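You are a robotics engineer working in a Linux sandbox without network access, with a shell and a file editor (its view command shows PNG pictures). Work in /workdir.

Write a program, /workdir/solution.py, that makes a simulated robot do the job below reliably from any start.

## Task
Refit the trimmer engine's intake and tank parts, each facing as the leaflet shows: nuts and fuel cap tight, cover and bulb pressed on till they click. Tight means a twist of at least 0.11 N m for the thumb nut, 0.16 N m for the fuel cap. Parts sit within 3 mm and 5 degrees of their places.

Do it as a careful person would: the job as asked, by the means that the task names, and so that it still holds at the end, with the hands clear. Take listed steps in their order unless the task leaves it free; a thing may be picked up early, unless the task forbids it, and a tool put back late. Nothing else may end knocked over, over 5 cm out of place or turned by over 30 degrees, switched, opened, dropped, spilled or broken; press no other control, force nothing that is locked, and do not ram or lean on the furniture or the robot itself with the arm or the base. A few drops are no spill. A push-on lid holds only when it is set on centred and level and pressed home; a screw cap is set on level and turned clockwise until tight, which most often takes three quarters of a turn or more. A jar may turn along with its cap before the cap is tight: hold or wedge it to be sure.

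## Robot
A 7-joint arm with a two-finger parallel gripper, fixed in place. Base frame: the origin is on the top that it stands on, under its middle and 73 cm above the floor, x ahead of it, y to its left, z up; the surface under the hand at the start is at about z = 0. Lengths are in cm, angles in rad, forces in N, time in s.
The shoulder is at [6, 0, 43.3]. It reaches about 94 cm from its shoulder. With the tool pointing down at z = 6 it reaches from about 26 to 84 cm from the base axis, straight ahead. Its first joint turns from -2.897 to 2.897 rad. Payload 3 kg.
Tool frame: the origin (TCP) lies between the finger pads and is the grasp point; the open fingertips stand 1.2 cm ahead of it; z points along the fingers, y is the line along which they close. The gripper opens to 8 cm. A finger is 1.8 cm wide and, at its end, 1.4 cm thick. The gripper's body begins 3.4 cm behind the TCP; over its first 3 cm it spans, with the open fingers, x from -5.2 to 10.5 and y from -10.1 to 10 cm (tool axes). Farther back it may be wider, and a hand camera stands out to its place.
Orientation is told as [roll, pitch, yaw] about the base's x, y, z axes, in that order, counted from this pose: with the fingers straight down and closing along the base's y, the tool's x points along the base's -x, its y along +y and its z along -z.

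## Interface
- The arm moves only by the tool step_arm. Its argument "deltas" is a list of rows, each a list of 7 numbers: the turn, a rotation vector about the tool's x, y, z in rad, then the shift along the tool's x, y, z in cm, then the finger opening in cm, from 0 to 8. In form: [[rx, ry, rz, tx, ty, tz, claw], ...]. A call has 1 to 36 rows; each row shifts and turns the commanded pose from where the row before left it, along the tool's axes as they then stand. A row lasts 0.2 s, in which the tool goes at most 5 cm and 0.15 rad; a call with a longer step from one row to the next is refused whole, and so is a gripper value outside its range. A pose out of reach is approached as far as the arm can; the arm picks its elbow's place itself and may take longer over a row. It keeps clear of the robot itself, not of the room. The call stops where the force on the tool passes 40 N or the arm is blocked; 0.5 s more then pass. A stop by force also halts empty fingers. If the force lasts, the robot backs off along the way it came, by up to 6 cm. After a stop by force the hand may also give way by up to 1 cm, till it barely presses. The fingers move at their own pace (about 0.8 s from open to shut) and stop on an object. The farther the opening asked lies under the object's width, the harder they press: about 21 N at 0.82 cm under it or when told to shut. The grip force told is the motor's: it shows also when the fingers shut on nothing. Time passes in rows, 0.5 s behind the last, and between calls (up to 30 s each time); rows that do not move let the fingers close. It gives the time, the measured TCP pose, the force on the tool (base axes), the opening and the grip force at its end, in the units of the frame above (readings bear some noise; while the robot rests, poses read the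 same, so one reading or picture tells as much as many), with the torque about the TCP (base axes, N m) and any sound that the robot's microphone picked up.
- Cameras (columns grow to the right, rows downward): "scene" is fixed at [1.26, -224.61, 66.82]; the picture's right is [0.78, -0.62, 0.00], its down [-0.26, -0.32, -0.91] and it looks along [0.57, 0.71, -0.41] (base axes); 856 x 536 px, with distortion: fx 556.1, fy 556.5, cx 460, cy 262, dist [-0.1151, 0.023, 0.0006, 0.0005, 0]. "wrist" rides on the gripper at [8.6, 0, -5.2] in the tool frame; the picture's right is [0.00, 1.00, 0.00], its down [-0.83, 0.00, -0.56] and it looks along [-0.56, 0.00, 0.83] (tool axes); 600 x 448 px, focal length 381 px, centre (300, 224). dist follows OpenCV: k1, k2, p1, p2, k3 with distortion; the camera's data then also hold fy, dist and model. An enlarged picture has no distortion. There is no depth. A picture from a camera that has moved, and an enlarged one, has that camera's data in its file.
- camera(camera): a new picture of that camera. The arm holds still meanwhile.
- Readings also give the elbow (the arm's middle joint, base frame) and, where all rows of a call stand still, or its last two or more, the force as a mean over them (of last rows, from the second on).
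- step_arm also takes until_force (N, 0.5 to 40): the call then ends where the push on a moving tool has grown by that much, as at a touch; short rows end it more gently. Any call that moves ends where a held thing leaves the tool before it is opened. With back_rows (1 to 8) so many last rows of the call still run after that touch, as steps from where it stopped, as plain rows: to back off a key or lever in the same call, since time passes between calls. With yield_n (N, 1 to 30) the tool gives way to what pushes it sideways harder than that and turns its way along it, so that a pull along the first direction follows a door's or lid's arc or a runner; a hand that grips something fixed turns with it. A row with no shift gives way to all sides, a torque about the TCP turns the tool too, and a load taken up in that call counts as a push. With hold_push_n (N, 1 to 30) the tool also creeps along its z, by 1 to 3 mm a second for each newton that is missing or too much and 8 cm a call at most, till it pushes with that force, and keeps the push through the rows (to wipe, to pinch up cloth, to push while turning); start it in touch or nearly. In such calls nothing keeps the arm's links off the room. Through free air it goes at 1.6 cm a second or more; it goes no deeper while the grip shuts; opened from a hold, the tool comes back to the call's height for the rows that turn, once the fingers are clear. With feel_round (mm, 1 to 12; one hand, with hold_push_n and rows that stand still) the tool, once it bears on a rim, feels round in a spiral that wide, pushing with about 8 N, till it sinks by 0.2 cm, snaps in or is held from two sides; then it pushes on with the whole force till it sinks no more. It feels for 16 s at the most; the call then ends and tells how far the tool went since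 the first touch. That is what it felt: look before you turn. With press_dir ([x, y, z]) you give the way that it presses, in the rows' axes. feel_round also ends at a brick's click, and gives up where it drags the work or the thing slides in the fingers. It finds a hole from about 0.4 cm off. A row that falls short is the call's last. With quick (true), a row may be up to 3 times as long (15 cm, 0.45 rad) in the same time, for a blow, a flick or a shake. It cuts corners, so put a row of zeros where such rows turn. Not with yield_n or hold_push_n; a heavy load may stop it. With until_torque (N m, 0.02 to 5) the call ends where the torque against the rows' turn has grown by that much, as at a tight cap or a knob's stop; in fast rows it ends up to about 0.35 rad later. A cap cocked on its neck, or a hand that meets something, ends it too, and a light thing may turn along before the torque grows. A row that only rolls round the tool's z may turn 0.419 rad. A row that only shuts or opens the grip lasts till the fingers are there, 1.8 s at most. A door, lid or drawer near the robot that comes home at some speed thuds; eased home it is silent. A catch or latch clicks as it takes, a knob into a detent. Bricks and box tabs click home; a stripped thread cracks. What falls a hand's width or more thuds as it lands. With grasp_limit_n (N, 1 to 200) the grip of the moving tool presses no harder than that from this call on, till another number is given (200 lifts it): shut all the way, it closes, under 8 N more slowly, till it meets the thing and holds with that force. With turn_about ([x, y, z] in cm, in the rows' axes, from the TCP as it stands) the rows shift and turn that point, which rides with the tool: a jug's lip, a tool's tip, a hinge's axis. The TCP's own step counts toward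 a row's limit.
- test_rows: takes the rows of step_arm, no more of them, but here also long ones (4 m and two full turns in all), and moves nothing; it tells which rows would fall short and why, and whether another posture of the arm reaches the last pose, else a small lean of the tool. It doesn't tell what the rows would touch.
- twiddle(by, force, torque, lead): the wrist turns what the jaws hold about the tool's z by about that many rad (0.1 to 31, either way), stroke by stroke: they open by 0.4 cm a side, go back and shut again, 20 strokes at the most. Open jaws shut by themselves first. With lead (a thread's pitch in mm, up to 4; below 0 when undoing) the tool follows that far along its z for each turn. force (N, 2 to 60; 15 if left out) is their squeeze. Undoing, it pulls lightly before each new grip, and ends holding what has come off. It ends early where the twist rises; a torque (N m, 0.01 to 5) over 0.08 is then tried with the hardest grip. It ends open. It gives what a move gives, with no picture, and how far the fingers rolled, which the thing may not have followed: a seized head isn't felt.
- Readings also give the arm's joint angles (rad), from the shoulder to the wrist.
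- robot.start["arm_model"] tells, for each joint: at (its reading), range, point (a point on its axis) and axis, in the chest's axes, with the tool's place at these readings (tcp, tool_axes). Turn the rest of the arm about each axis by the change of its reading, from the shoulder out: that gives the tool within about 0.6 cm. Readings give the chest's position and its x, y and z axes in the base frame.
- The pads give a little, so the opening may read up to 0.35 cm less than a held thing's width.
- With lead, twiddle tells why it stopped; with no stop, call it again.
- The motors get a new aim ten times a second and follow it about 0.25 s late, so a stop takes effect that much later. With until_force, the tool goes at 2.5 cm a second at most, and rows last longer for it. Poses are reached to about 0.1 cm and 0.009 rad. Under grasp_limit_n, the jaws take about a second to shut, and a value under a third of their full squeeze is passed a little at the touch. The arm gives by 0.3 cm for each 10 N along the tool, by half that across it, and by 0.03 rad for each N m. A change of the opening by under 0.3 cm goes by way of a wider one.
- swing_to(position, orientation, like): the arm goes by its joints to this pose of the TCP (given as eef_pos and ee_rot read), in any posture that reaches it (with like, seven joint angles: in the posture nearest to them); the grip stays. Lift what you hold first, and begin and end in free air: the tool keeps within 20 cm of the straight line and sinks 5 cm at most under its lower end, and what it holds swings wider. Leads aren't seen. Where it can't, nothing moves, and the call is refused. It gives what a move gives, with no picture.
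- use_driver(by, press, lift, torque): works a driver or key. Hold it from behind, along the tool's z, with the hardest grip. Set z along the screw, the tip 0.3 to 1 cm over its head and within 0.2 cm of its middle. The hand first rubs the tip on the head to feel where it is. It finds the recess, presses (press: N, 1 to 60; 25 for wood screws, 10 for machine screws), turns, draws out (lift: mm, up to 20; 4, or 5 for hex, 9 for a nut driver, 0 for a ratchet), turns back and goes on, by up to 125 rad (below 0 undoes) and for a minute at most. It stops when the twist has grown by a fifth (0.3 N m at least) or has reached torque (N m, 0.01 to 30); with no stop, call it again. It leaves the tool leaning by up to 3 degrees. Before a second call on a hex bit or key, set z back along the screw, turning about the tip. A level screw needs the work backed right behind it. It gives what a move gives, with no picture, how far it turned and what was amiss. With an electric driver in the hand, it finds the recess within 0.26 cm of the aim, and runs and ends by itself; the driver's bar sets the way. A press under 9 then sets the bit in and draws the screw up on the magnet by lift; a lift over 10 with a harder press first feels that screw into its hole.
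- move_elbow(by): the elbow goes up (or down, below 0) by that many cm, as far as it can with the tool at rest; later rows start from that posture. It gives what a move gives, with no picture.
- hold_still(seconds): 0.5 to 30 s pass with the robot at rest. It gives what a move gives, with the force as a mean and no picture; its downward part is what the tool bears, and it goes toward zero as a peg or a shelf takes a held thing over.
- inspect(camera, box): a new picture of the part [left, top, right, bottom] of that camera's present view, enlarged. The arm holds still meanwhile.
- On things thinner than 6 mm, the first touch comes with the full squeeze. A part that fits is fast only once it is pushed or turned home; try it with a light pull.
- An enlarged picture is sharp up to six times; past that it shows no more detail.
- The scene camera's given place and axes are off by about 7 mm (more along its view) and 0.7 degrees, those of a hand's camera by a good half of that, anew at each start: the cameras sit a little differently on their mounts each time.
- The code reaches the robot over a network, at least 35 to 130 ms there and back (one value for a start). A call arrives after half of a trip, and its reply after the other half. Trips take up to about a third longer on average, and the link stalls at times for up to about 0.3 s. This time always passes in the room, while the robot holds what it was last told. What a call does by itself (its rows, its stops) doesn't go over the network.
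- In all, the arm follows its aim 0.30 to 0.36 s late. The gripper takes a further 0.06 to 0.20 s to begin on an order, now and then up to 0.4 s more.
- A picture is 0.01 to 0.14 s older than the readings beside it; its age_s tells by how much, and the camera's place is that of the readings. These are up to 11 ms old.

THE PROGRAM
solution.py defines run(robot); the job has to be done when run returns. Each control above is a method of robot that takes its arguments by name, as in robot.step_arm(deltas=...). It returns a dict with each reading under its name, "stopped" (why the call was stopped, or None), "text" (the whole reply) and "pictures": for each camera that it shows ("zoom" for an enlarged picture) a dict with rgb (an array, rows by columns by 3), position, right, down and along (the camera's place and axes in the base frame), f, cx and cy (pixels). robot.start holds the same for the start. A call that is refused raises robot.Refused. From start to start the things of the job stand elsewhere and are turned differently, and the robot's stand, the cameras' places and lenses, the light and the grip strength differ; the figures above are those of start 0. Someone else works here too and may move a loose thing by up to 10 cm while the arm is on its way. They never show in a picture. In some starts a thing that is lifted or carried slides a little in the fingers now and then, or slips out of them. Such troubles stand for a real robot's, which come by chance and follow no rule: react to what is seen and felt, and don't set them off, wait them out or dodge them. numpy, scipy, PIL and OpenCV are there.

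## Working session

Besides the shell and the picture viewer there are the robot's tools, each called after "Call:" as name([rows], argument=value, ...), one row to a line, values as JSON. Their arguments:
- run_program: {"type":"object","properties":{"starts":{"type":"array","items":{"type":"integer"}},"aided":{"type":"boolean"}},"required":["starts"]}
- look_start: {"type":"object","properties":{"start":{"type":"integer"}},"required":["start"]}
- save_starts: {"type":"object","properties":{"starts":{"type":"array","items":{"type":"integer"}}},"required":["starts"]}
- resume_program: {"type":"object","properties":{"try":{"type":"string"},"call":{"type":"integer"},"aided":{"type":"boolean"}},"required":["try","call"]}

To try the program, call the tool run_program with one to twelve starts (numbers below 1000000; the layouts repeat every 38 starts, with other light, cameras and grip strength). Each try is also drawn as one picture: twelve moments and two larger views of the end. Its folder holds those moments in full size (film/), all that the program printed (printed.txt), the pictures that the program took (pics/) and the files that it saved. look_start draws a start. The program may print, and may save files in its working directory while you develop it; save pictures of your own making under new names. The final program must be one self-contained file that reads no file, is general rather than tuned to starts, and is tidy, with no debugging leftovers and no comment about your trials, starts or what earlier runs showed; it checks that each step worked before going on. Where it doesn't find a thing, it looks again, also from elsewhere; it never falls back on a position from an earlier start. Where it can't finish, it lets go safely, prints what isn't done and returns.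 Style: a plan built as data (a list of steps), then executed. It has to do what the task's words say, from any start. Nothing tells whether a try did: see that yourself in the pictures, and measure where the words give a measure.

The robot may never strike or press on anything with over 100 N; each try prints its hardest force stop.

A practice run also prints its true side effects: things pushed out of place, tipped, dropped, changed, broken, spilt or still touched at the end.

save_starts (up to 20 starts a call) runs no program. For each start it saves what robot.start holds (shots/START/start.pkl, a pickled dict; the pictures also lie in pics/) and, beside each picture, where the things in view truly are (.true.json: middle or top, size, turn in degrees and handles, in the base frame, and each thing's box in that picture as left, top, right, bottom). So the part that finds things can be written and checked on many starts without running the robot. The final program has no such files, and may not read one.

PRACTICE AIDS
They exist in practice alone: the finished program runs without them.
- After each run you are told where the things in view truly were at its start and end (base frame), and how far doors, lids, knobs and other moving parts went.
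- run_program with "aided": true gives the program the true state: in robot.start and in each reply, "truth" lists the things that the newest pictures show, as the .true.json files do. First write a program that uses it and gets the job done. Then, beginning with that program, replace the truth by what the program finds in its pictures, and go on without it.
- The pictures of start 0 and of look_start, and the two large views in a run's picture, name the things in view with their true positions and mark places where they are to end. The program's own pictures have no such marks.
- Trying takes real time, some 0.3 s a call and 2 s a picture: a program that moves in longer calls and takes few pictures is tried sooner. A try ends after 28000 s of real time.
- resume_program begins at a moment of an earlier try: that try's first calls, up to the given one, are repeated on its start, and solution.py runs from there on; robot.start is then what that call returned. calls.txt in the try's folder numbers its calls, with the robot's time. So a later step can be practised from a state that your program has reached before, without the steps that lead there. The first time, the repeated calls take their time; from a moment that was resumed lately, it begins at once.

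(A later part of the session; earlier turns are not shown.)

```bash
cd /workdir && ls && wc -l src/*.py && cat mkt.sh && cat src/a_head.py src/b_shapes.py src/c_parts.py
```

```text
dev
lg.sh
mk.sh
mkt.sh
pics
runs
shots
solution.py
src
start0
sum.sh
tab.py
   64 src/a_head.py
  124 src/b_shapes.py
  111 src/c_parts.py
  226 src/d_view.py
   60 src/e_find.py
  200 src/f_arm.py
   32 src/g_plan.py
  395 src/h_job.py
 1212 total
#!/bin/bash
cd /workdir; cat src/*.py dev/trace.py ${1:+dev/$1.py} > solution.py; python3 -c "import ast;ast.parse(open('solution.py').read())"
"""Refit the trimmer engine's intake and tank parts in the leaflet's order.

Lengths are in cm, angles in rad, forces in N.  A pose is a 4 x 4 matrix.
"""
from dataclasses import dataclass
from functools import cached_property
from itertools import cycle, product

import cv2
import numpy as np
from scipy.spatial.transform import Rotation


# ---------------------------------------------------------------- poses

UP = np.array([0.0, 0.0, 1.0])
FINGERS_DOWN = np.diag([-1.0, 1.0, -1.0, 1.0])


def pose(place=(0, 0, 0), turn=(0, 0, 0)):
    result = np.eye(4)
    result[:3, :3] = cv2.Rodrigues(np.array(turn, float))[0]
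    result[:3, 3] = place
    return result


def upright(place, yaw=0.0):
    return pose(place, (0, 0, yaw))


def tool_pose(place, yaw, pitch=0.0, roll=0.0):
    return upright(place, yaw) @ pose(turn=(0, pitch, 0)) @ pose(turn=(roll, 0, 0)) @ FINGERS_DOWN


def inverse(frame):
    return np.linalg.inv(frame)


def shifted(frame, by):
    return pose(by) @ frame


def apply(frame, points):
    return np.asarray(points, float) @ frame[:3, :3].T + frame[:3, 3]


def offset(frame, other):
    """Shift and rotation vector from one pose to another, in the first one's axes."""
    step = inverse(frame) @ other
    return np.r_[step[:3, 3], Rotation.from_matrix(step[:3, :3]).as_rotvec()]


def yaw_of(frame):
    return float(np.arctan2(-frame[0, 1], frame[1, 1]))


def tilt_of(frame):
    return float(np.arccos(np.clip(frame[2, 2], -1, 1)))


def wrap(angle, period=2 * np.pi):
    return (angle + period / 2) % period - period / 2


# ---------------------------------------------------------------- shapes

def line(start, end, spacing=0.2, margin=0.12):
    """Points along an edge, short of its ends; each row holds place and direction."""
    start, end = np.array(start, float), np.array(end, float)
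    length = np.linalg.norm(end - start)
    if length < 3 * margin:
        return np.zeros((0, 6))
    way = (end - start) / length
    steps = np.linspace(margin, length - margin, int(length / spacing + 0.25) + 1)
    return np.c_[start + steps[:, None] * way, np.tile(way, (len(steps), 1))]


def slab(origins, rays, low, high):
    """Where rays enter and leave the space between two parallel planes."""
    rays = np.where(np.abs(rays) < 1e-9, 1e-9, rays)
    first, second = (low - origins) / rays, (high - origins) / rays
    return np.minimum(first, second), np.maximum(first, second)


@dataclass
class Block:
    """A box.  Without height it is a flat outline that hides nothing."""
    length: float
    width: float
    top: float
    bottom: float = None
    x: float = 0.0
    y: float = 0.0

    def edges(self, eye):
        corners = [(self.x + a * self.length / 2, self.y + b * self.width / 2)
                   for a, b in ((1, 1), (-1, 1), (-1, -1), (1, -1))]
        rows = []
        for here, there in zip(corners, corners[1:] + corners[:1]):
            rows.append(line((*here, self.top), (*there, self.top)))
            if self.bottom is not None:
                rows.append(line((*here, self.bottom), (*there, self.bottom)))
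                rows.append(line((*here, self.bottom), (*here, self.top)))
        return np.vstack(rows)

    @property
    def middle(self):
        return np.array([self.x, self.y, (self.top + self.bottom) / 2])

    @property
    def half(self):
        return np.array([self.length, self.width, self.top - self.bottom]) / 2

    def hides(self, points, eye, grow):
        enter, leave = slab(points - self.middle, eye - points, -self.half - grow, self.half + grow)
        return np.maximum(enter.max(1), 0) < np.minimum(leave.min(1), 1)

    def distance(self, points):
        """To the nearest of these points; below zero if one lies inside."""
        return float((np.abs(points - self.middle) - self.half).max(1).min())


@dataclass
class Round:
    """An upright cylinder.  Without height it is a flat circle that hides nothing."""
    radius: float
    top: float
    bottom: float = None
    x: float = 0.0
    y: float = 0.0

    def edges(self, eye):
        angles = np.linspace(0, 2 * np.pi, 20 if self.radius < 0.45 else 40, endpoint=False)
        cos, sin = np.cos(angles), np.sin(angles)
        levels = [self.top] if self.bottom is None else [self.top, self.bottom]
        rows = [np.c_[self.x + self.radius * cos, self.y + self.radius * sin, z + 0 * cos, -sin, cos, 0 * cos]
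                for z in levels]
        away = np.hypot(eye[0] - self.x, eye[1] - self.y)
        if self.bottom is not None and away > self.radius + 0.2 * abs(eye[2] - self.top):
            for side in (1, -1):
                angle = np.arctan2(eye[1] - self.y, eye[0] - self.x) + side * np.arccos(self.radius / away)
                foot = (self.x + self.radius * np.cos(angle), self.y + self.radius * np.sin(angle))
                rows.append(line((*foot, self.bottom), (*foot, self.top), 0.15))
        return np.vstack(rows)

    def hides(self, points, eye, grow):
        rays, starts = eye - points, points[:, :2] - (self.x, self.y)
        square = (rays[:, :2] ** 2).sum(1) + 1e-12
        nearest = -(starts * rays[:, :2]).sum(1) / square
        spread = nearest ** 2 - ((starts ** 2).sum(1) - (self.radius + grow) ** 2) / square
        spread = np.sqrt(np.maximum(spread, 0))
        enter, leave = slab(points[:, 2], rays[:, 2], self.bottom - grow, self.top + grow)
        return np.maximum(np.maximum(enter, nearest - spread), 0) < np.minimum(leave, nearest + spread)


class Dome(Round):
    """A cylinder that ends in a half ball; only its outline is drawn."""

    def edges(self, eye):
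        middle = np.array([self.x, self.y, self.top - self.radius])
        sight = (eye - middle) / np.linalg.norm(eye - middle)
        side = np.cross(UP + (1e-6, 0, 0), sight)
        side /= np.linalg.norm(side)
        angles = np.linspace(0, np.pi, 24)[:, None]
        outward = np.cos(angles) * side + np.sin(angles) * np.cross(sight, side)
        return np.vstack([np.c_[middle + self.radius * outward, np.cross(sight, outward)],
                          Round(self.radius, self.bottom, None, self.x, self.y).edges(eye)])

    def hides(self, points, eye, grow):
        middle = np.array([self.x, self.y, self.top - self.radius])
        rays = (eye - points) / np.linalg.norm(eye - points, axis=1, keepdims=True)
        ball = np.linalg.norm(np.cross(middle - points, rays), axis=1) < self.radius - 0.03
        return ball | Round(self.radius, middle[2], self.bottom, self.x, self.y).hides(points, eye, grow)


def hidden(shape, points, eye, grow=-0.01):
    result = np.zeros(len(points), bool)
    for piece in shape:
        if piece.bottom is not None:
            result |= piece.hides(points, eye, grow)
    return result


def skeleton(shape, frame):
    """Points spread over all of a shape's edges."""
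    return apply(frame, np.vstack([piece.edges(100 * UP)[::3, :3] for piece in shape]))


# ---------------------------------------------------------------- the kit

@dataclass(eq=False)
class Part:
    """A part in its own frame: origin in the middle of its underside, x along its stud holes."""
    name: str
    shape: list
    marks: list             # (colour, points that show it)
    height: float
    radius: float           # of a circle round all of it
    period: float           # the turn after which it looks the same again; 0 if it is round
    width: float = 0.0      # between the pads
    tips: float = 0.0       # height of the fingertips over its underside
    across: float = 0.0     # yaw of the hand against it
    rests: tuple = (0.0,)   # heights over the work board at which it may lie


def bores(level):
    return [Round(0.32, level, x=2.0), Round(0.32, level, x=-2.0), Round(0.65, level)]


def dots(xs, ys, level):
    return np.array([(x, y, level) for x in xs for y in ys], float)


def ring(radius, level, x=0.0, y=0.0, count=10):
    angles = np.linspace(0, 2 * np.pi, count, endpoint=False)
    return np.c_[x + radius * np.cos(angles), y + radius * np.sin(angles), np.full(count, level)]


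def border(x, y, level):
    return np.vstack([dots((-x, -x / 3, x / 3, x), (-y, y), level), dots((-x, x), (-y / 2, y / 2), level)])


HALF, WHOLE = np.pi, 2 * np.pi
RIBS = 1.8

GASKET = Part("intake gasket", [Block(5.58, 3.16, 0.15, 0), *bores(0.15)],
              [("green", border(2.4, 1.2, 0.15))],
              0.15, 3.3, HALF, width=3.2, tips=-0.7, rests=(RIBS, 0.0))
SPACER = Part("spacer block", [Block(5.58, 3.18, 1.6, 0), *bores(1.6)],
              [("maroon", border(2.4, 1.2, 1.6))],
              1.6, 3.3, HALF, width=3.2, tips=0.4)
CARBURETTOR = Part("carburettor", [Block(5.38, 3.18, 2.8, 0), Block(3.37, 3.88, 2.57, 0.23), *bores(2.8)],
                   [("steel", border(2.3, 1.2, 2.8)), ("brass", dots((-0.85, 0.85), (-2.5, -2.8), 1.4))],
                   2.8, 3.3, WHOLE, width=5.4, tips=1.0, across=np.pi / 2)
CHOKE = Part("choke plate",
             [Block(5.6, 3.38, 0.48, 0), Block(2.2, 0.97, 0.45, 0.05, x=3.9), Block(0.65, 1.35, 1.45, 0.05, x=5.27),
              *bores(0.48)],
             [("steel", border(2.4, 1.3, 0.48)), ("orange", dots((3.5, 4.3, 5.1), (0,), 0.48))],
             1.5, 5.7, WHOLE, width=3.4, tips=-0.45, rests=(RIBS, 0.0))
AIR_BOX = Part("air box", [Block(8.77, 5.37, 0.8, 0), Block(8.2, 4.78, 1.38), Block(7.82, 4.42, 1.38), *bores(0.8)],
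               [("black", border(3.9, 2.2, 0.8)), ("black", dots((-3, -1, 1, 3), (-1, 1), 0.8))],
               1.4, 5.2, HALF, width=5.4, tips=0.12)
NUT = Part("thumb nut", [Round(0.75, 1.8, 0), Round(0.28, 1.8)],
           [("brass", ring(0.5, 1.8))],
           1.8, 0.8, 0.0, width=1.5, tips=0.85)
FILTER = Part("air filter", [Block(7.48, 4.08, 2.0, 0), Round(0.98, 2.0, x=2.0), Round(0.98, 2.0, x=-2.0)],
              [("yellow", border(3.3, 1.6, 2.0))],
              2.0, 4.3, HALF, width=4.1, tips=0.85)
COVER = Part("filter cover",
             [Block(8.74, 5.34, 2.6, 0), Block(8.3, 4.9, 2.82),
              *[Block(0.285, 3.0, 2.84, x=0.675 * slot) for slot in range(-4, 5)]],
             [("red", border(3.8, 2.1, 2.8))],
             2.8, 5.2, HALF, width=5.4, tips=0.9)
STRAINER = Part("fuel strainer", [Round(1.55, 2.5, 1.67), Round(1.16, 1.67, 0), Round(1.04, 2.5)],
                [("white", ring(1.26, 2.5))],
                2.5, 1.6, 0.0, width=3.05, tips=1.2)
BULB = Part("primer bulb", [Round(1.19, 1.22, 0), Dome(0.98, 2.71, 1.22)],
            [("blue", ring(0.6, 2.0))],
            2.7, 1.2, 0.0, width=2.35, tips=0.15)
CAP = Part("fuel cap", [Round(2.15, 2.68, 0)],
           [("black", ring(1.7, 2.7)), ("black", ring(0.8, 2.7))],
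           2.9, 2.2, 0.0, width=4.25, tips=0.9)

# The engine's frame: origin in the intake port, x towards the drive shaft, y away from the tank.
STUD_TIP = 6.8
NECK = (-2.8, -14.3)
PRIMER = (3.6, -14.3)
BOARD = -9.8
BOARD_TOP = 1.2     # over the bench

INTAKE = [Block(5.58, 3.18, 0), Round(0.66, 0), Round(0.228, 6.7, 0, x=2.0), Round(0.228, 6.7, 0, x=-2.0)]
TANK = [Round(1.6, 0.22, None, *NECK), Round(1.24, 0.22, None, *NECK),
        Round(1.19, -0.98, -1.56, *PRIMER), Round(0.57, -0.18, -0.98, *PRIMER)]
ENGINE = Part("trimmer engine", INTAKE + TANK,
              [("black", ring(0.7, -1.0, *PRIMER)), ("cream", ring(1.75, -1.5, *PRIMER)),
               ("cream", dots((-4.6, -1.0, 1.0), (-16.4, -12.2), -1.5)),
               ("red", dots((-3.6, -6.8), (-7.8, -6.8, -5.8), -0.5)), ("steel", dots((-1.2, 1.2), (-1.1, 1.1), 0))],
              0.0, 18.0, WHOLE)
ENGINE_BULK = [Block(26, 26, -8.6, BOARD, 0.5, -5.3),                               # base plate
               Block(11.2, 5.6, -1.55, -8.6, 0.1, -14.3),                           # tank
               Block(15, 8.6, -1.5, -8.6, -0.3, -6.8), Block(15, 5, 0, -1.5, -0.3, -6.8),   # crankcase
               Block(5, 4, -2, -8.6, 9.3, -6.8),                                    # shaft
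               Block(8.4, 7.5, 0, -8.6, 0.8, 1),                                    # cylinder
               Block(4.5, 1.4, -2, -8.6, -5.3, -0.7), Block(2, 3, -3, -8.6, 0, 5.8),        # starter grip, plug
               Round(0.25, STUD_TIP, 0, x=2.0), Round(0.25, STUD_TIP, 0, x=-2.0)]


def fingers(gap):
    """What the fingers hide, in the tool's frame."""
    return [piece for side in (1, -1)
            for piece in (Block(2.1, 1.7, 1.35, -1.1, y=side * (gap / 2 + 0.75)),
                          Block(2.4, 2.2, -0.9, -3.4, y=side * (gap / 2 + 1.6)))]


def hand(gap):
    """The room that the gripper takes up, in the tool's frame."""
    return fingers(gap) + [Block(6.6, 20.2, -3.4, -14), Block(15.7, 10, -3.4, -14, x=2.65)]
```

```bash
cd /workdir && cat src/d_view.py src/e_find.py
```

```text
# ---------------------------------------------------------------- pictures

STEP = 0.5          # pixels between the samples taken across an edge
CLEAR_EDGE = 4.0    # contrast per pixel from which on an edge counts in full
DIRECTIONS = 12


class Lens:
    """What has to be put right in the hand camera's told pose."""

    def __init__(self):
        self.shift, self.turn = np.zeros(3), np.eye(3)   # against the tool's readings, in base axes
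        self.nominal = np.eye(4)                         # the told camera in the tool's frame
        self.mount = np.eye(4)                           # the true camera in the told one's frame

    def steadied(self, told):
        result = shifted(told, -self.shift)
        result[:3, :3] = self.turn.T @ told[:3, :3]
        return result

    def compare(self, pairs):
        """Learn how told camera poses follow from tool readings."""
        first = pairs[0][0][:3, :3].T @ pairs[0][1][:3, :3]
        rows = np.vstack([np.c_[tool[:3, :3], np.eye(3)] for tool, _ in pairs] + [0.3 * np.eye(6)[3:]])
        gaps = [np.c_[told[:3, 3] - tool[:3, 3],
                      Rotation.from_matrix(told[:3, :3] @ (tool[:3, :3] @ first).T).as_rotvec()]
                for tool, told in pairs]
        shifts, turns = np.linalg.lstsq(rows, np.vstack(gaps + [np.zeros((3, 2))]), rcond=None)[0].T
        self.nominal = pose(shifts[:3], turns[:3])
        self.nominal[:3, :3] = self.nominal[:3, :3] @ first
        self.shift, self.turn = shifts[3:], pose(turn=turns[3:])[:3, :3]


class View:
    """A picture of the hand camera, taken with the fingers at some gap."""

    def __init__(self, picture, lens, gap):
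        self.rgb = np.ascontiguousarray(picture["rgb"][..., :3]).astype(np.float32)
        self.tones = 16 * np.sqrt(cv2.GaussianBlur(self.rgb, (0, 0), 0.9) + 6)
        self.told = pose(picture["position"])
        axes = np.column_stack([picture[name] for name in ("right", "down", "along")])
        self.told[:3, :3] = Rotation.from_matrix(axes).as_matrix()
        self.lens, self.gap = lens, gap
        self.focal = float(picture["f"])
        self.centre = np.array([picture["cx"], picture["cy"]]) - 0.5
        self.size = np.array(self.rgb.shape[1::-1])

    @property
    def camera(self):
        return self.lens.steadied(self.told) @ self.lens.mount

    @property
    def tool(self):
        return self.lens.steadied(self.told) @ inverse(self.lens.nominal)

    def pixels(self, points):
        local = apply(inverse(self.camera), points)
        return self.focal * local[..., :2] / np.maximum(local[..., 2:], 1e-2) + self.centre

    def on_level(self, pixels, height):
        """The points at a height that these pixels show."""
        pixels = np.atleast_2d(pixels)
        rays = np.c_[(pixels - self.centre) / self.focal, np.ones(len(pixels))] @ self.camera[:3, :3].T
        eye = self.camera[:3, 3]
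        return eye + rays * (height - eye[2]) / np.minimum(rays[:, 2:], -1e-3)

    def scale(self, point):
        """Pixels to the cm at a point."""
        return self.focal / max(apply(inverse(self.camera), point)[2], 5.0)

    def shows(self, points, margin=3):
        pixels, to_tool = self.pixels(points), inverse(self.tool)
        inside = ((pixels > margin) & (pixels < self.size - 1 - margin)).all(1)
        return inside & ~hidden(fingers(self.gap), apply(to_tool, points), apply(to_tool, self.camera[:3, 3]))

    def outline(self, shape, frame):
        """The shape's edge points that this picture shows, and points a little farther along each edge."""
        eye = apply(inverse(frame), self.camera[:3, 3])
        edges = np.vstack([piece.edges(eye) for piece in shape])
        edges = edges[~hidden(shape, edges[:, :3], eye) & self.shows(apply(frame, edges[:, :3]))]
        return apply(frame, edges[:, :3]), apply(frame, edges[:, :3] + 0.01 * edges[:, 3:])

    @cached_property
    def hues(self):
        logs = np.log(self.rgb + 8)
        red, blue = logs[..., 0] - logs[..., 1], logs[..., 2] - logs[..., 1]
        hues = np.dstack([red, blue, logs.max(2)])
        wood = (red > 0) & (red < 0.35) & (blue > -0.55) & (blue < -0.15)
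        return hues - (np.median(hues[wood], 0) if wood.mean() > 0.05 else np.float32([0.14, -0.24, 4.8]))

    @cached_property
    def edge_maps(self):
        """For each direction, how clearly an edge runs that way at each pixel (0 to 1)."""
        right, down = (cv2.Sobel(self.tones, -1, *order) / 8 for order in ((1, 0), (0, 1)))
        rr, rd, dd = (right * right).sum(2), (right * down).sum(2), (down * down).sum(2)
        maps = []
        for angle in np.arange(DIRECTIONS) * np.pi / DIRECTIONS:
            cos, sin = float(np.cos(angle)), float(np.sin(angle))
            along = np.maximum(cos * cos * rr + 2 * cos * sin * rd + sin * sin * dd, 0)
            rise = np.maximum(np.sqrt(np.maximum(rr + dd - along, 0)) - 2 * np.sqrt(along) - 0.7, 0)
            maps.append(rise / (rise + CLEAR_EDGE))
        return maps


def sample(image, pixels):
    pixels = pixels.astype(np.float32)
    return cv2.remap(image, pixels[..., 0], pixels[..., 1], cv2.INTER_LINEAR, borderMode=cv2.BORDER_REPLICATE)


class Trace:
    """A shape's visible edge points, each matched to the likeliest edge within some cm of it."""

    def __init__(self, view, shape, frame, tolerance):
        self.points, ahead = view.outline(shape, frame)
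        self.pulls, self.misses, self.weights = np.zeros((0, 3)), np.zeros(0), np.zeros(0)
        if not len(self.points):
            return
        scale = view.scale(self.points.mean(0))
        spread = max(tolerance * scale, 1.0)
        pixels = view.pixels(self.points)
        along = view.pixels(ahead) - pixels
        along /= np.linalg.norm(along, axis=1, keepdims=True) + 1e-12
        across = np.c_[-along[:, 1], along[:, 0]]
        reach = int((3 * spread + 3) / STEP)
        steps = STEP * np.arange(-reach, reach + 1)
        lines = pixels[:, None] + steps[:, None] * across[:, None]
        before, on, after = (sample(view.tones, lines + side * along[:, None]) for side in (-1.5, 0, 1.5))
        mean = (before + on + after) / 3
        rise = np.linalg.norm(mean[:, 2:] - mean[:, :-2], axis=2) / (2 * STEP)
        askew = np.linalg.norm(after - before, axis=2)[:, 1:-1] / 3
        contrast = cv2.GaussianBlur(np.maximum(rise - askew, 0), (5, 1), 1.0)
        misses, strength = self.peaks(contrast, steps[2:-2], spread)
        self.misses, self.weights = misses / scale, strength / (1 + (misses / spread) ** 2) ** 2
        local = apply(inverse(view.camera), self.points)
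        pulls = view.focal / local[:, 2:] * np.c_[across, -(across * local[:, :2]).sum(1) / local[:, 2]]
        self.pulls = pulls @ view.camera[:3, :3].T / scale

    @staticmethod
    def peaks(contrast, away, spread):
        left, here, right = contrast[:, :-2], contrast[:, 1:-1], contrast[:, 2:]
        tops = (here >= left) & (here > right) & (here > 0.35 * cv2.dilate(here, np.ones((1, 21))))
        merit = tops * here / (here + 2 * CLEAR_EDGE) / (1 + (away / (2 * spread)) ** 2)
        best = np.arange(len(here)), merit.argmax(1)
        left, here, right = left[best], here[best], right[best]
        between = np.clip((right - left) / np.maximum(4 * here - 2 * left - 2 * right, 1e-6), -1, 1)
        return away[best[1]] + STEP * between, np.clip((here - 1) / (CLEAR_EDGE - 1), 0, 1) * (merit[best] > 0)

    def slopes(self, pivot):
        """How the edge points move across their edges as the shape shifts and turns in a frame."""
        pulls = self.pulls @ pivot[:3, :3]
        return np.c_[pulls, np.cross(apply(inverse(pivot), self.points), pulls)]


def support(view, shape, frame):
    """The share of a shape's edges that the picture bears out."""
    weights = Trace(view, shape, frame, 0.05).weights
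    return float(weights.sum() / max(len(weights), 30))


def sweep(view, shape, frame, ranges, pivot=None, grain=0.1):
    """The best pose on a grid of shifts and turns about a pivot."""
    pivot = frame if pivot is None else pivot
    points, ahead = (apply(inverse(pivot), some) for some in view.outline(shape, frame))
    if len(points) < 10:
        return frame
    points, ahead = points[::len(points) // 200 + 1], ahead[::len(points) // 200 + 1]
    steps = np.repeat([grain, grain / np.linalg.norm(points, axis=1).mean()], 3)
    axes = [step * np.arange(-round(span / step), round(span / step) + 1) for span, step in zip(ranges, steps)]
    shifts, turns = np.array(list(product(*axes[:3]))), list(product(*axes[3:]))
    slack = max(grain * view.scale(apply(pivot, points.mean(0))), 1.0)
    patch = np.ones((2 * int(slack / 2) + 1,) * 2)
    maps = np.array([np.pad(cv2.GaussianBlur(cv2.dilate(one, patch), (0, 0), slack / 2.5), 1)
                     for one in view.edge_maps])
    best, result = -1.0, frame
    for turn in turns:
        turned = pivot @ pose(turn=turn)
        along = view.pixels(apply(turned, ahead)) - view.pixels(apply(turned, points))
        direction = np.rint(np.arctan2(along[:, 1], along[:, 0]) * DIRECTIONS / np.pi).astype(int) % DIRECTIONS
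        pixels = view.pixels(apply(turned, points) + (shifts @ pivot[:3, :3].T)[:, None])
        pixels = np.clip(np.rint(pixels) + 1, 0, view.size + 1).astype(int)
        scores = maps[direction, pixels[..., 1], pixels[..., 0]].mean(1)
        if scores.max() > best:
            best, result = scores.max(), pivot @ pose(shifts[scores.argmax()], turn) @ inverse(pivot) @ frame
    return result


def refine(views, shape, frame, spreads, pivot=None):
    """Fit a pose to the edges; `spreads` tells how far it may be off along and about the pivot's axes."""
    pivot = frame if pivot is None else pivot
    own, change = inverse(pivot) @ frame, np.zeros(6)
    stiffness = np.diag((0.06 / np.maximum(spreads, 1e-5)) ** 2)
    for tolerance in (0.12, 0.09, 0.06, 0.045, 0.035, 0.03, 0.03):
        moved = pivot @ pose(change[:3], change[3:])
        normal, pull = stiffness.copy(), -stiffness @ change
        for view in views:
            trace = Trace(view, shape, moved @ own, tolerance)
            slopes = trace.slopes(moved)
            normal += slopes.T @ (slopes * trace.weights[:, None])
            pull += slopes.T @ (trace.weights * trace.misses)
        change += np.linalg.solve(normal, pull)
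    return pivot @ pose(change[:3], change[3:]) @ own


def calibrate(views, lens, shape, frame, tolerances, apparent=None):
    """Fit the camera's mount and the pose of a level thing together.

    `apparent` may give, for each view, the pose that this view alone shows; then the start may be far off.
    """
    stiffness = np.diag((0.12 / np.array([0.3, 0.3, 0.5, 0.007, 0.007, 0.007, 9, 9, 9, 1])) ** 2)
    apparent = apparent and [inverse(view.camera) @ seen for view, seen in zip(views, apparent)]
    for tolerance in tolerances:
        normal, pull = stiffness.copy(), -stiffness @ np.r_[offset(np.eye(4), lens.mount), np.zeros(4)]
        for number, view in enumerate(views):
            seen = view.camera @ apparent[number] if apparent else frame
            trace = Trace(view, shape, seen, 0.05 if apparent else tolerance)
            ahead = trace.slopes(frame) @ offset(frame, seen)
            weights = trace.weights / (1 + (ahead / tolerance) ** 2)
            slopes = np.c_[-trace.slopes(view.camera), trace.slopes(frame)[:, [0, 1, 2, 5]]]
            normal += slopes.T @ (slopes * weights[:, None])
            pull += slopes.T @ (weights * (trace.misses + ahead))
        change = np.linalg.solve(normal, pull)
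        lens.mount = lens.mount @ pose(change[:3], change[3:6])
        frame = frame @ upright(change[6:9], change[9])
    return frame


# ---------------------------------------------------------------- finding by colour

# Logs of red to green, of blue to green and of the brightness, against the bench's wood: middles, then spreads.
COLOURS = {
    "black": ((-0.19, 0.31, -1.0), (0.12, 0.15, 0.7)),
    "steel": ((-0.17, 0.26, 0.2), (0.11, 0.12, 0.6)),
    "white": ((-0.17, 0.25, 0.6), (0.10, 0.12, 0.4)),
    "cream": ((-0.16, 0.17, 0.5), (0.09, 0.10, 0.4)),
    "green": ((-0.64, 0.08, 0.1), (0.25, 0.15, 0.7)),
    "blue": ((-0.72, 0.58, 0.2), (0.30, 0.20, 0.5)),
    "yellow": ((0.02, -0.84, 0.4), (0.12, 0.30, 0.6)),
    "brass": ((0.08, -0.42, 0.0), (0.16, 0.25, 0.9)),
    "orange": ((0.46, -0.62, 0.4), (0.22, 0.35, 0.6)),
    "maroon": ((0.17, 0.13, -0.35), (0.11, 0.11, 0.45)),
    "red": ((0.55, 0.22, 0.2), (0.33, 0.18, 0.55)),
}
CELL = 0.25


def likeness(view, colour):
    middle, spread = np.array(COLOURS[colour], np.float32)
    return 1 / (1 + (((view.hues - middle) / spread) ** 2).sum(2) ** 3)


def surround(part):
    """Points a little outside a part's top, where its colour must have ended."""
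    top = part.marks[0][1]
    return top * (*(1 + 1.1 / np.abs(top[:, :2]).max(0)), 1)


def sightings(view, part, height, count=3):
    """The likeliest upright poses of a part at a height, by its colours alone, with their scores."""
    middle = view.on_level(view.size / 2, height)[0]
    span = min(np.abs(view.on_level(view.size * [[0, 0], [0, 1], [1, 0], [1, 1]], height) - middle).max(), 45)
    steps = np.arange(-span, span, CELL)
    grid = middle + np.stack(np.meshgrid(steps, steps, 0, indexing="ij"), -1)[:, :, 0]
    layers = []
    for colour, points in [*part.marks, (part.marks[0][0], surround(part))]:
        spots = grid + points[0, 2] * UP
        seen = view.shows(spots.reshape(-1, 3)).reshape(grid.shape[:2])
        layers.append((sample(likeness(view, colour), view.pixels(spots)) * seen, points))
    outside, points = layers.pop()
    if part is not ENGINE:
        layers.append((seen - outside, points))
    best, yaws = np.zeros(grid.shape[:2], np.float32), np.zeros(grid.shape[:2])
    for yaw in np.arange(0, part.period or 0.01, max(0.4 / part.radius, 0.03)):
        scores = 1.0
        for layer, points in layers:
            cells = np.rint(apply(upright((0, 0, 0), yaw), points)[:, :2] / CELL).astype(int)
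            scores = scores * (0.1 + 0.9 * sum(np.roll(layer, -cell, (0, 1)) for cell in cells) / len(cells))
        yaws[scores > best] = yaw
        best = np.maximum(best, scores)
    found = []
    for _ in range(count):
        cell = np.unravel_index(cv2.GaussianBlur(best, (0, 0), 0.6).argmax(), best.shape)
        found.append((float(best[cell]), upright(grid[cell], yaws[cell])))
        best[np.linalg.norm(grid - grid[cell], axis=2) < min(part.radius, 3) + 0.5] = 0
    return found
```

```bash
cd /workdir && cat src/f_arm.py src/g_plan.py
```

```text
# ---------------------------------------------------------------- the arm

SHOULDER = np.array([6.0, 0.0, 43.3])
FOLDED, STRETCHED = 22.5, 70.3          # least and greatest distance from the shoulder to the wrist
ROLL_MIDDLE, ROLL_RANGE = 0.785, 2.6    # the hand's yaw against the arm's heading


class Trouble(Exception):
    """A step did not go as planned."""


def heading(place):
    return float(np.arctan2(place[1] - SHOULDER[1], place[0] - SHOULDER[0]))


def roll_of(tool):
    """How far the wrist is rolled from the middle of its range."""
    return wrap(yaw_of(tool) - heading(tool[:3, 3]) - ROLL_MIDDLE)


def stretch(tool):
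    """The distance from the shoulder to the wrist."""
    flange = tool[:3, 3] - 20.7 * tool[:3, 2] - SHOULDER
    along = flange @ tool[:3, 2]
    return float(np.hypot(along, np.linalg.norm(flange - along * tool[:3, 2]) - 8.8))


def comfortable(tool):
    return FOLDED < stretch(tool) < STRETCHED and abs(roll_of(tool)) < ROLL_RANGE


def eased(tool):
    """The pose, moved out from the base as far as it takes to keep the elbow from folding up."""
    angle = heading(tool[:3, 3])
    while stretch(tool) < np.interp(tool[2, 3], (6, 22), (FOLDED, FOLDED + 6)):
        tool = shifted(tool, (0.2 * np.cos(angle), 0.2 * np.sin(angle), 0))
    return tool


def route(start, end, height):
    """Poses that lead up to a height, across and down again."""
    corners = [start, *(shifted(tool, UP * max(height - tool[2, 3], 0)) for tool in (start, end)), end]
    legs = [between(here, there, 3.0) for here, there in zip(corners, corners[1:]) if not np.allclose(here, there)]
    return [eased(tool) for leg in legs for tool in leg] or [end]


def between(start, end, pace):
    """Poses along a straight line, at most `pace` cm apart, turning the way the wrist allows."""
    yaws = [heading(tool[:3, 3]) + ROLL_MIDDLE + roll_of(tool) for tool in (start, end)]
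    first, last = (np.r_[tool[:3, 3], yaw, offset(upright(tool[:3, 3], yaw), tool @ FINGERS_DOWN)[3:]]
                   for tool, yaw in zip((start, end), yaws))
    way = last - first
    count = int(max(np.linalg.norm(way[:3]) / pace, (abs(way[3]) + np.linalg.norm(way[4:])) / 0.14)) + 1
    stations = (first + way * (step + 1) / count for step in range(count))
    return [upright(at[:3], at[3]) @ pose(turn=at[4:]) @ FINGERS_DOWN for at in stations]


class Arm:
    """Moves the tool.  `aim` follows the commanded pose, which is steadier than single readings."""

    def __init__(self, robot):
        self.robot, self.opening, self.clicks = robot, 8.0, 0
        self.note(robot.start)
        self.adopt()

    def note(self, reply):
        self.reply = reply
        self.tool = pose(reply["eef_pos"], Rotation.from_euler("xyz", reply["ee_rot"]).as_rotvec()) @ FINGERS_DOWN
        self.gap = float(reply["finger_gap"])
        self.clicks += any(line.startswith("heard") and ("snap" in line or "click" in line)
                           for line in reply["text"].splitlines())
        return reply

    def adopt(self):
        """Start afresh from the last reading, after a move whose end the robot chose."""
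        self.aim, self.doubt = self.tool, np.array([0.07, 0.003]) ** 2

    def blend(self, travel, scatter):
        self.doubt += (self.doubt[1] * travel ** 2 + 0.005 ** 2, 0.0002 ** 2)
        gain = self.doubt / (self.doubt + np.array([scatter, 0.003]) ** 2)
        error = offset(self.aim, self.tool) * np.repeat(gain, 3)
        self.aim, self.doubt = self.aim @ pose(error[:3], error[3:]), self.doubt * (1 - gain)

    @property
    def place(self):
        return self.aim[:3, 3]

    def rows(self, targets, pace):
        rows, here = [], self.aim
        for target in targets:
            for there in between(here, target, pace):
                step = offset(here, there)
                rows.append([*step[3:].round(3).tolist(), *step[:3].round(2).tolist(), self.opening])
                here = here @ pose(rows[-1][3:6], rows[-1][:3])
        return rows

    def still(self, count):
        return [[0.0] * 6 + [self.opening] for _ in range(count)]

    def send(self, rows, **options):
        """Run rows; tells why they were stopped, or None."""
        for first in range(0, len(rows), 36):
            some = rows[first:first + 36]
            way = [self.aim]
            for row in some:
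                way.append(way[-1] @ pose(row[3:6], row[:3]))
            reply = self.note(self.robot.step_arm(deltas=some, **options))
            stopped = reply["stopped"] or ("out of reach" if "out of reach" in reply["text"] else None)
            self.aim = way[-1]
            if "on the row's line" in reply["text"] and np.allclose(way[0][:3, :3], way[-1][:3, :3]):
                along = way[-1][:3, 3] - way[0][:3, 3]
                self.aim = shifted(way[-1], along * ((self.tool[:3, 3] - self.place) @ along) / (along @ along + 1e-9))
            elif stopped or "hold_push_n" in options:
                self.adopt()
            if np.linalg.norm(self.tool[:3, 3] - self.place) > 1.5:
                self.adopt()
            if stopped:
                return stopped
        return None

    def push(self, target, pace, rest=2, **options):
        """A straight move that may end in touch."""
        stopped = self.send(self.rows([target], pace) + self.still(rest), **options)
        self.doubt[0] += 0.03 ** 2
        return stopped

    def go(self, *targets, pace=3.5, rest=2, **options):
        """A move through free air."""
        start = self.place
        stopped = self.send(self.rows(targets, pace) + self.still(rest), **options)
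        if stopped:
            raise Trouble(f"a move was cut short ({stopped})")
        self.blend(np.linalg.norm(self.place - start), 0.03 if "yield_n" in options else 0.05 + 0.03 * pace)

    def creep(self, target):
        """A short, exact move that ends at any touch."""
        self.go(target, pace=0.2, yield_n=8, until_force=8)

    def travel(self, target, height):
        way = route(self.aim, target, height)
        if not self.reaches(way):
            raise Trouble("the way is out of reach")
        self.go(*way)

    def straighten(self):
        """Bring the elbow back over the line from the shoulder to the tool."""
        joints = self.reply["joint angles"]
        if abs(joints[2]) > 0.3:
            like = [heading(self.place), 0.2, 0.0, joints[3], 0.0, joints[5], -roll_of(self.aim) - ROLL_MIDDLE]
            angles = Rotation.from_matrix((self.aim @ FINGERS_DOWN)[:3, :3]).as_euler("xyz")
            self.note(self.robot.swing_to(position=self.place.tolist(), orientation=angles.tolist(), like=like))
            self.adopt()

    def grip(self, opening, **options):
        self.opening = round(float(np.clip(opening, 0, 8)), 2)
        return self.send(self.still(2), **options)

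    def reaches(self, way):
        stations = [self.aim, *way[::-(len(way) // 36 + 1)][::-1]]
        steps = [offset(here, there) for here, there in zip(stations, stations[1:])]
        rows = [[*step[3:].tolist(), *step[:3].tolist(), self.opening] for step in steps]
        return "every row is in reach" in self.robot.test_rows(deltas=rows)["text"]


class Eyes:
    def __init__(self, robot, arm):
        self.robot, self.arm, self.lens = robot, arm, Lens()
        self.pairs = []
        self.first = self.wide()
        self.lens.compare(self.pairs)

    def view(self, picture):
        view = View(picture, self.lens, self.arm.gap)
        self.pairs.append((self.arm.tool, view.told))
        return view

    def wide(self):
        return self.view(self.robot.camera(camera="wrist")["pictures"]["wrist"])

    def close(self, points, margin):
        """An enlarged picture that holds these points and so many cm round them."""
        local = apply(inverse(self.arm.tool @ self.lens.nominal @ self.lens.mount), points)
        scales = self.first.focal / np.maximum(local[:, 2:], 3.0)
        size = self.first.size
        low = np.clip(((local[:, :2] - margin) * scales).min(0) + self.first.centre, 0, size)
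        high = np.clip(((local[:, :2] + margin) * scales).max(0) + self.first.centre, 0, size)
        half = size / 2 * np.clip(max(((high - low) / size).max(), scales.mean() / 60), 1 / 6, 0.98)
        middle = np.clip((low + high) / 2, half, size - half)
        box = [int(round(value)) for value in (*(middle - half), *(middle + half))]
        return self.view(self.robot.inspect(camera="wrist", box=box)["pictures"]["zoom"])

    def study(self, shape, frame, margin=1.0):
        return self.close(skeleton(shape, frame), margin)

    def aimed(self, point, distance, yaw, pitch):
        """The tool's pose from which the camera looks at a point."""
        camera = tool_pose((0, 0, 0), yaw, pitch) @ self.lens.nominal
        return tool_pose(point - distance * camera[:3, 2] - camera[:3, 3], yaw, pitch)


# ---------------------------------------------------------------- the plan

@dataclass(frozen=True, eq=False)
class Step:
    part: Part
    seat: tuple             # where the part's origin belongs, in the engine's frame
    entry: float            # height over the seat at which it first meets the engine
    perch: float = 0.0      # height over the seat at which it rests until it is fastened
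    press: float = 0.0      # the push with which it is made to click
    twist: float = 0.0      # N m at which it is tight
    lead: float = 0.0       # of its thread
    in_box: bool = False    # it lines up with the air box, which the nuts may have turned a little


BOX_SEAT, FLOOR = 5.0, 5.8

PLAN = [
    Step(GASKET, (0, 0, 0.0), entry=STUD_TIP),
    Step(SPACER, (0, 0, 0.15), entry=STUD_TIP - 0.15),
    Step(CARBURETTOR, (0, 0, 1.75), entry=STUD_TIP - 1.75),
    Step(CHOKE, (0, 0, 4.55), entry=STUD_TIP - 4.55),
    Step(AIR_BOX, (0, 0, BOX_SEAT), entry=STUD_TIP - BOX_SEAT),
    Step(NUT, (2.0, 0, FLOOR), entry=STUD_TIP - FLOOR, perch=0.54, twist=0.11, lead=0.08),
    Step(NUT, (-2.0, 0, FLOOR), entry=STUD_TIP - FLOOR, perch=0.54, twist=0.11, lead=0.08),
    Step(FILTER, (0, 0, FLOOR), entry=1.8, in_box=True),
    Step(COVER, (0, 0, FLOOR), entry=2.0, perch=0.58, press=20, in_box=True),
    Step(STRAINER, (*NECK, -1.45), entry=1.7),
    Step(BULB, (*PRIMER, -1.0), entry=0.85, perch=0.2, press=12),
    Step(CAP, (*NECK, -1.33), entry=2.4, perch=0.61, twist=0.16, lead=0.3),
]
```

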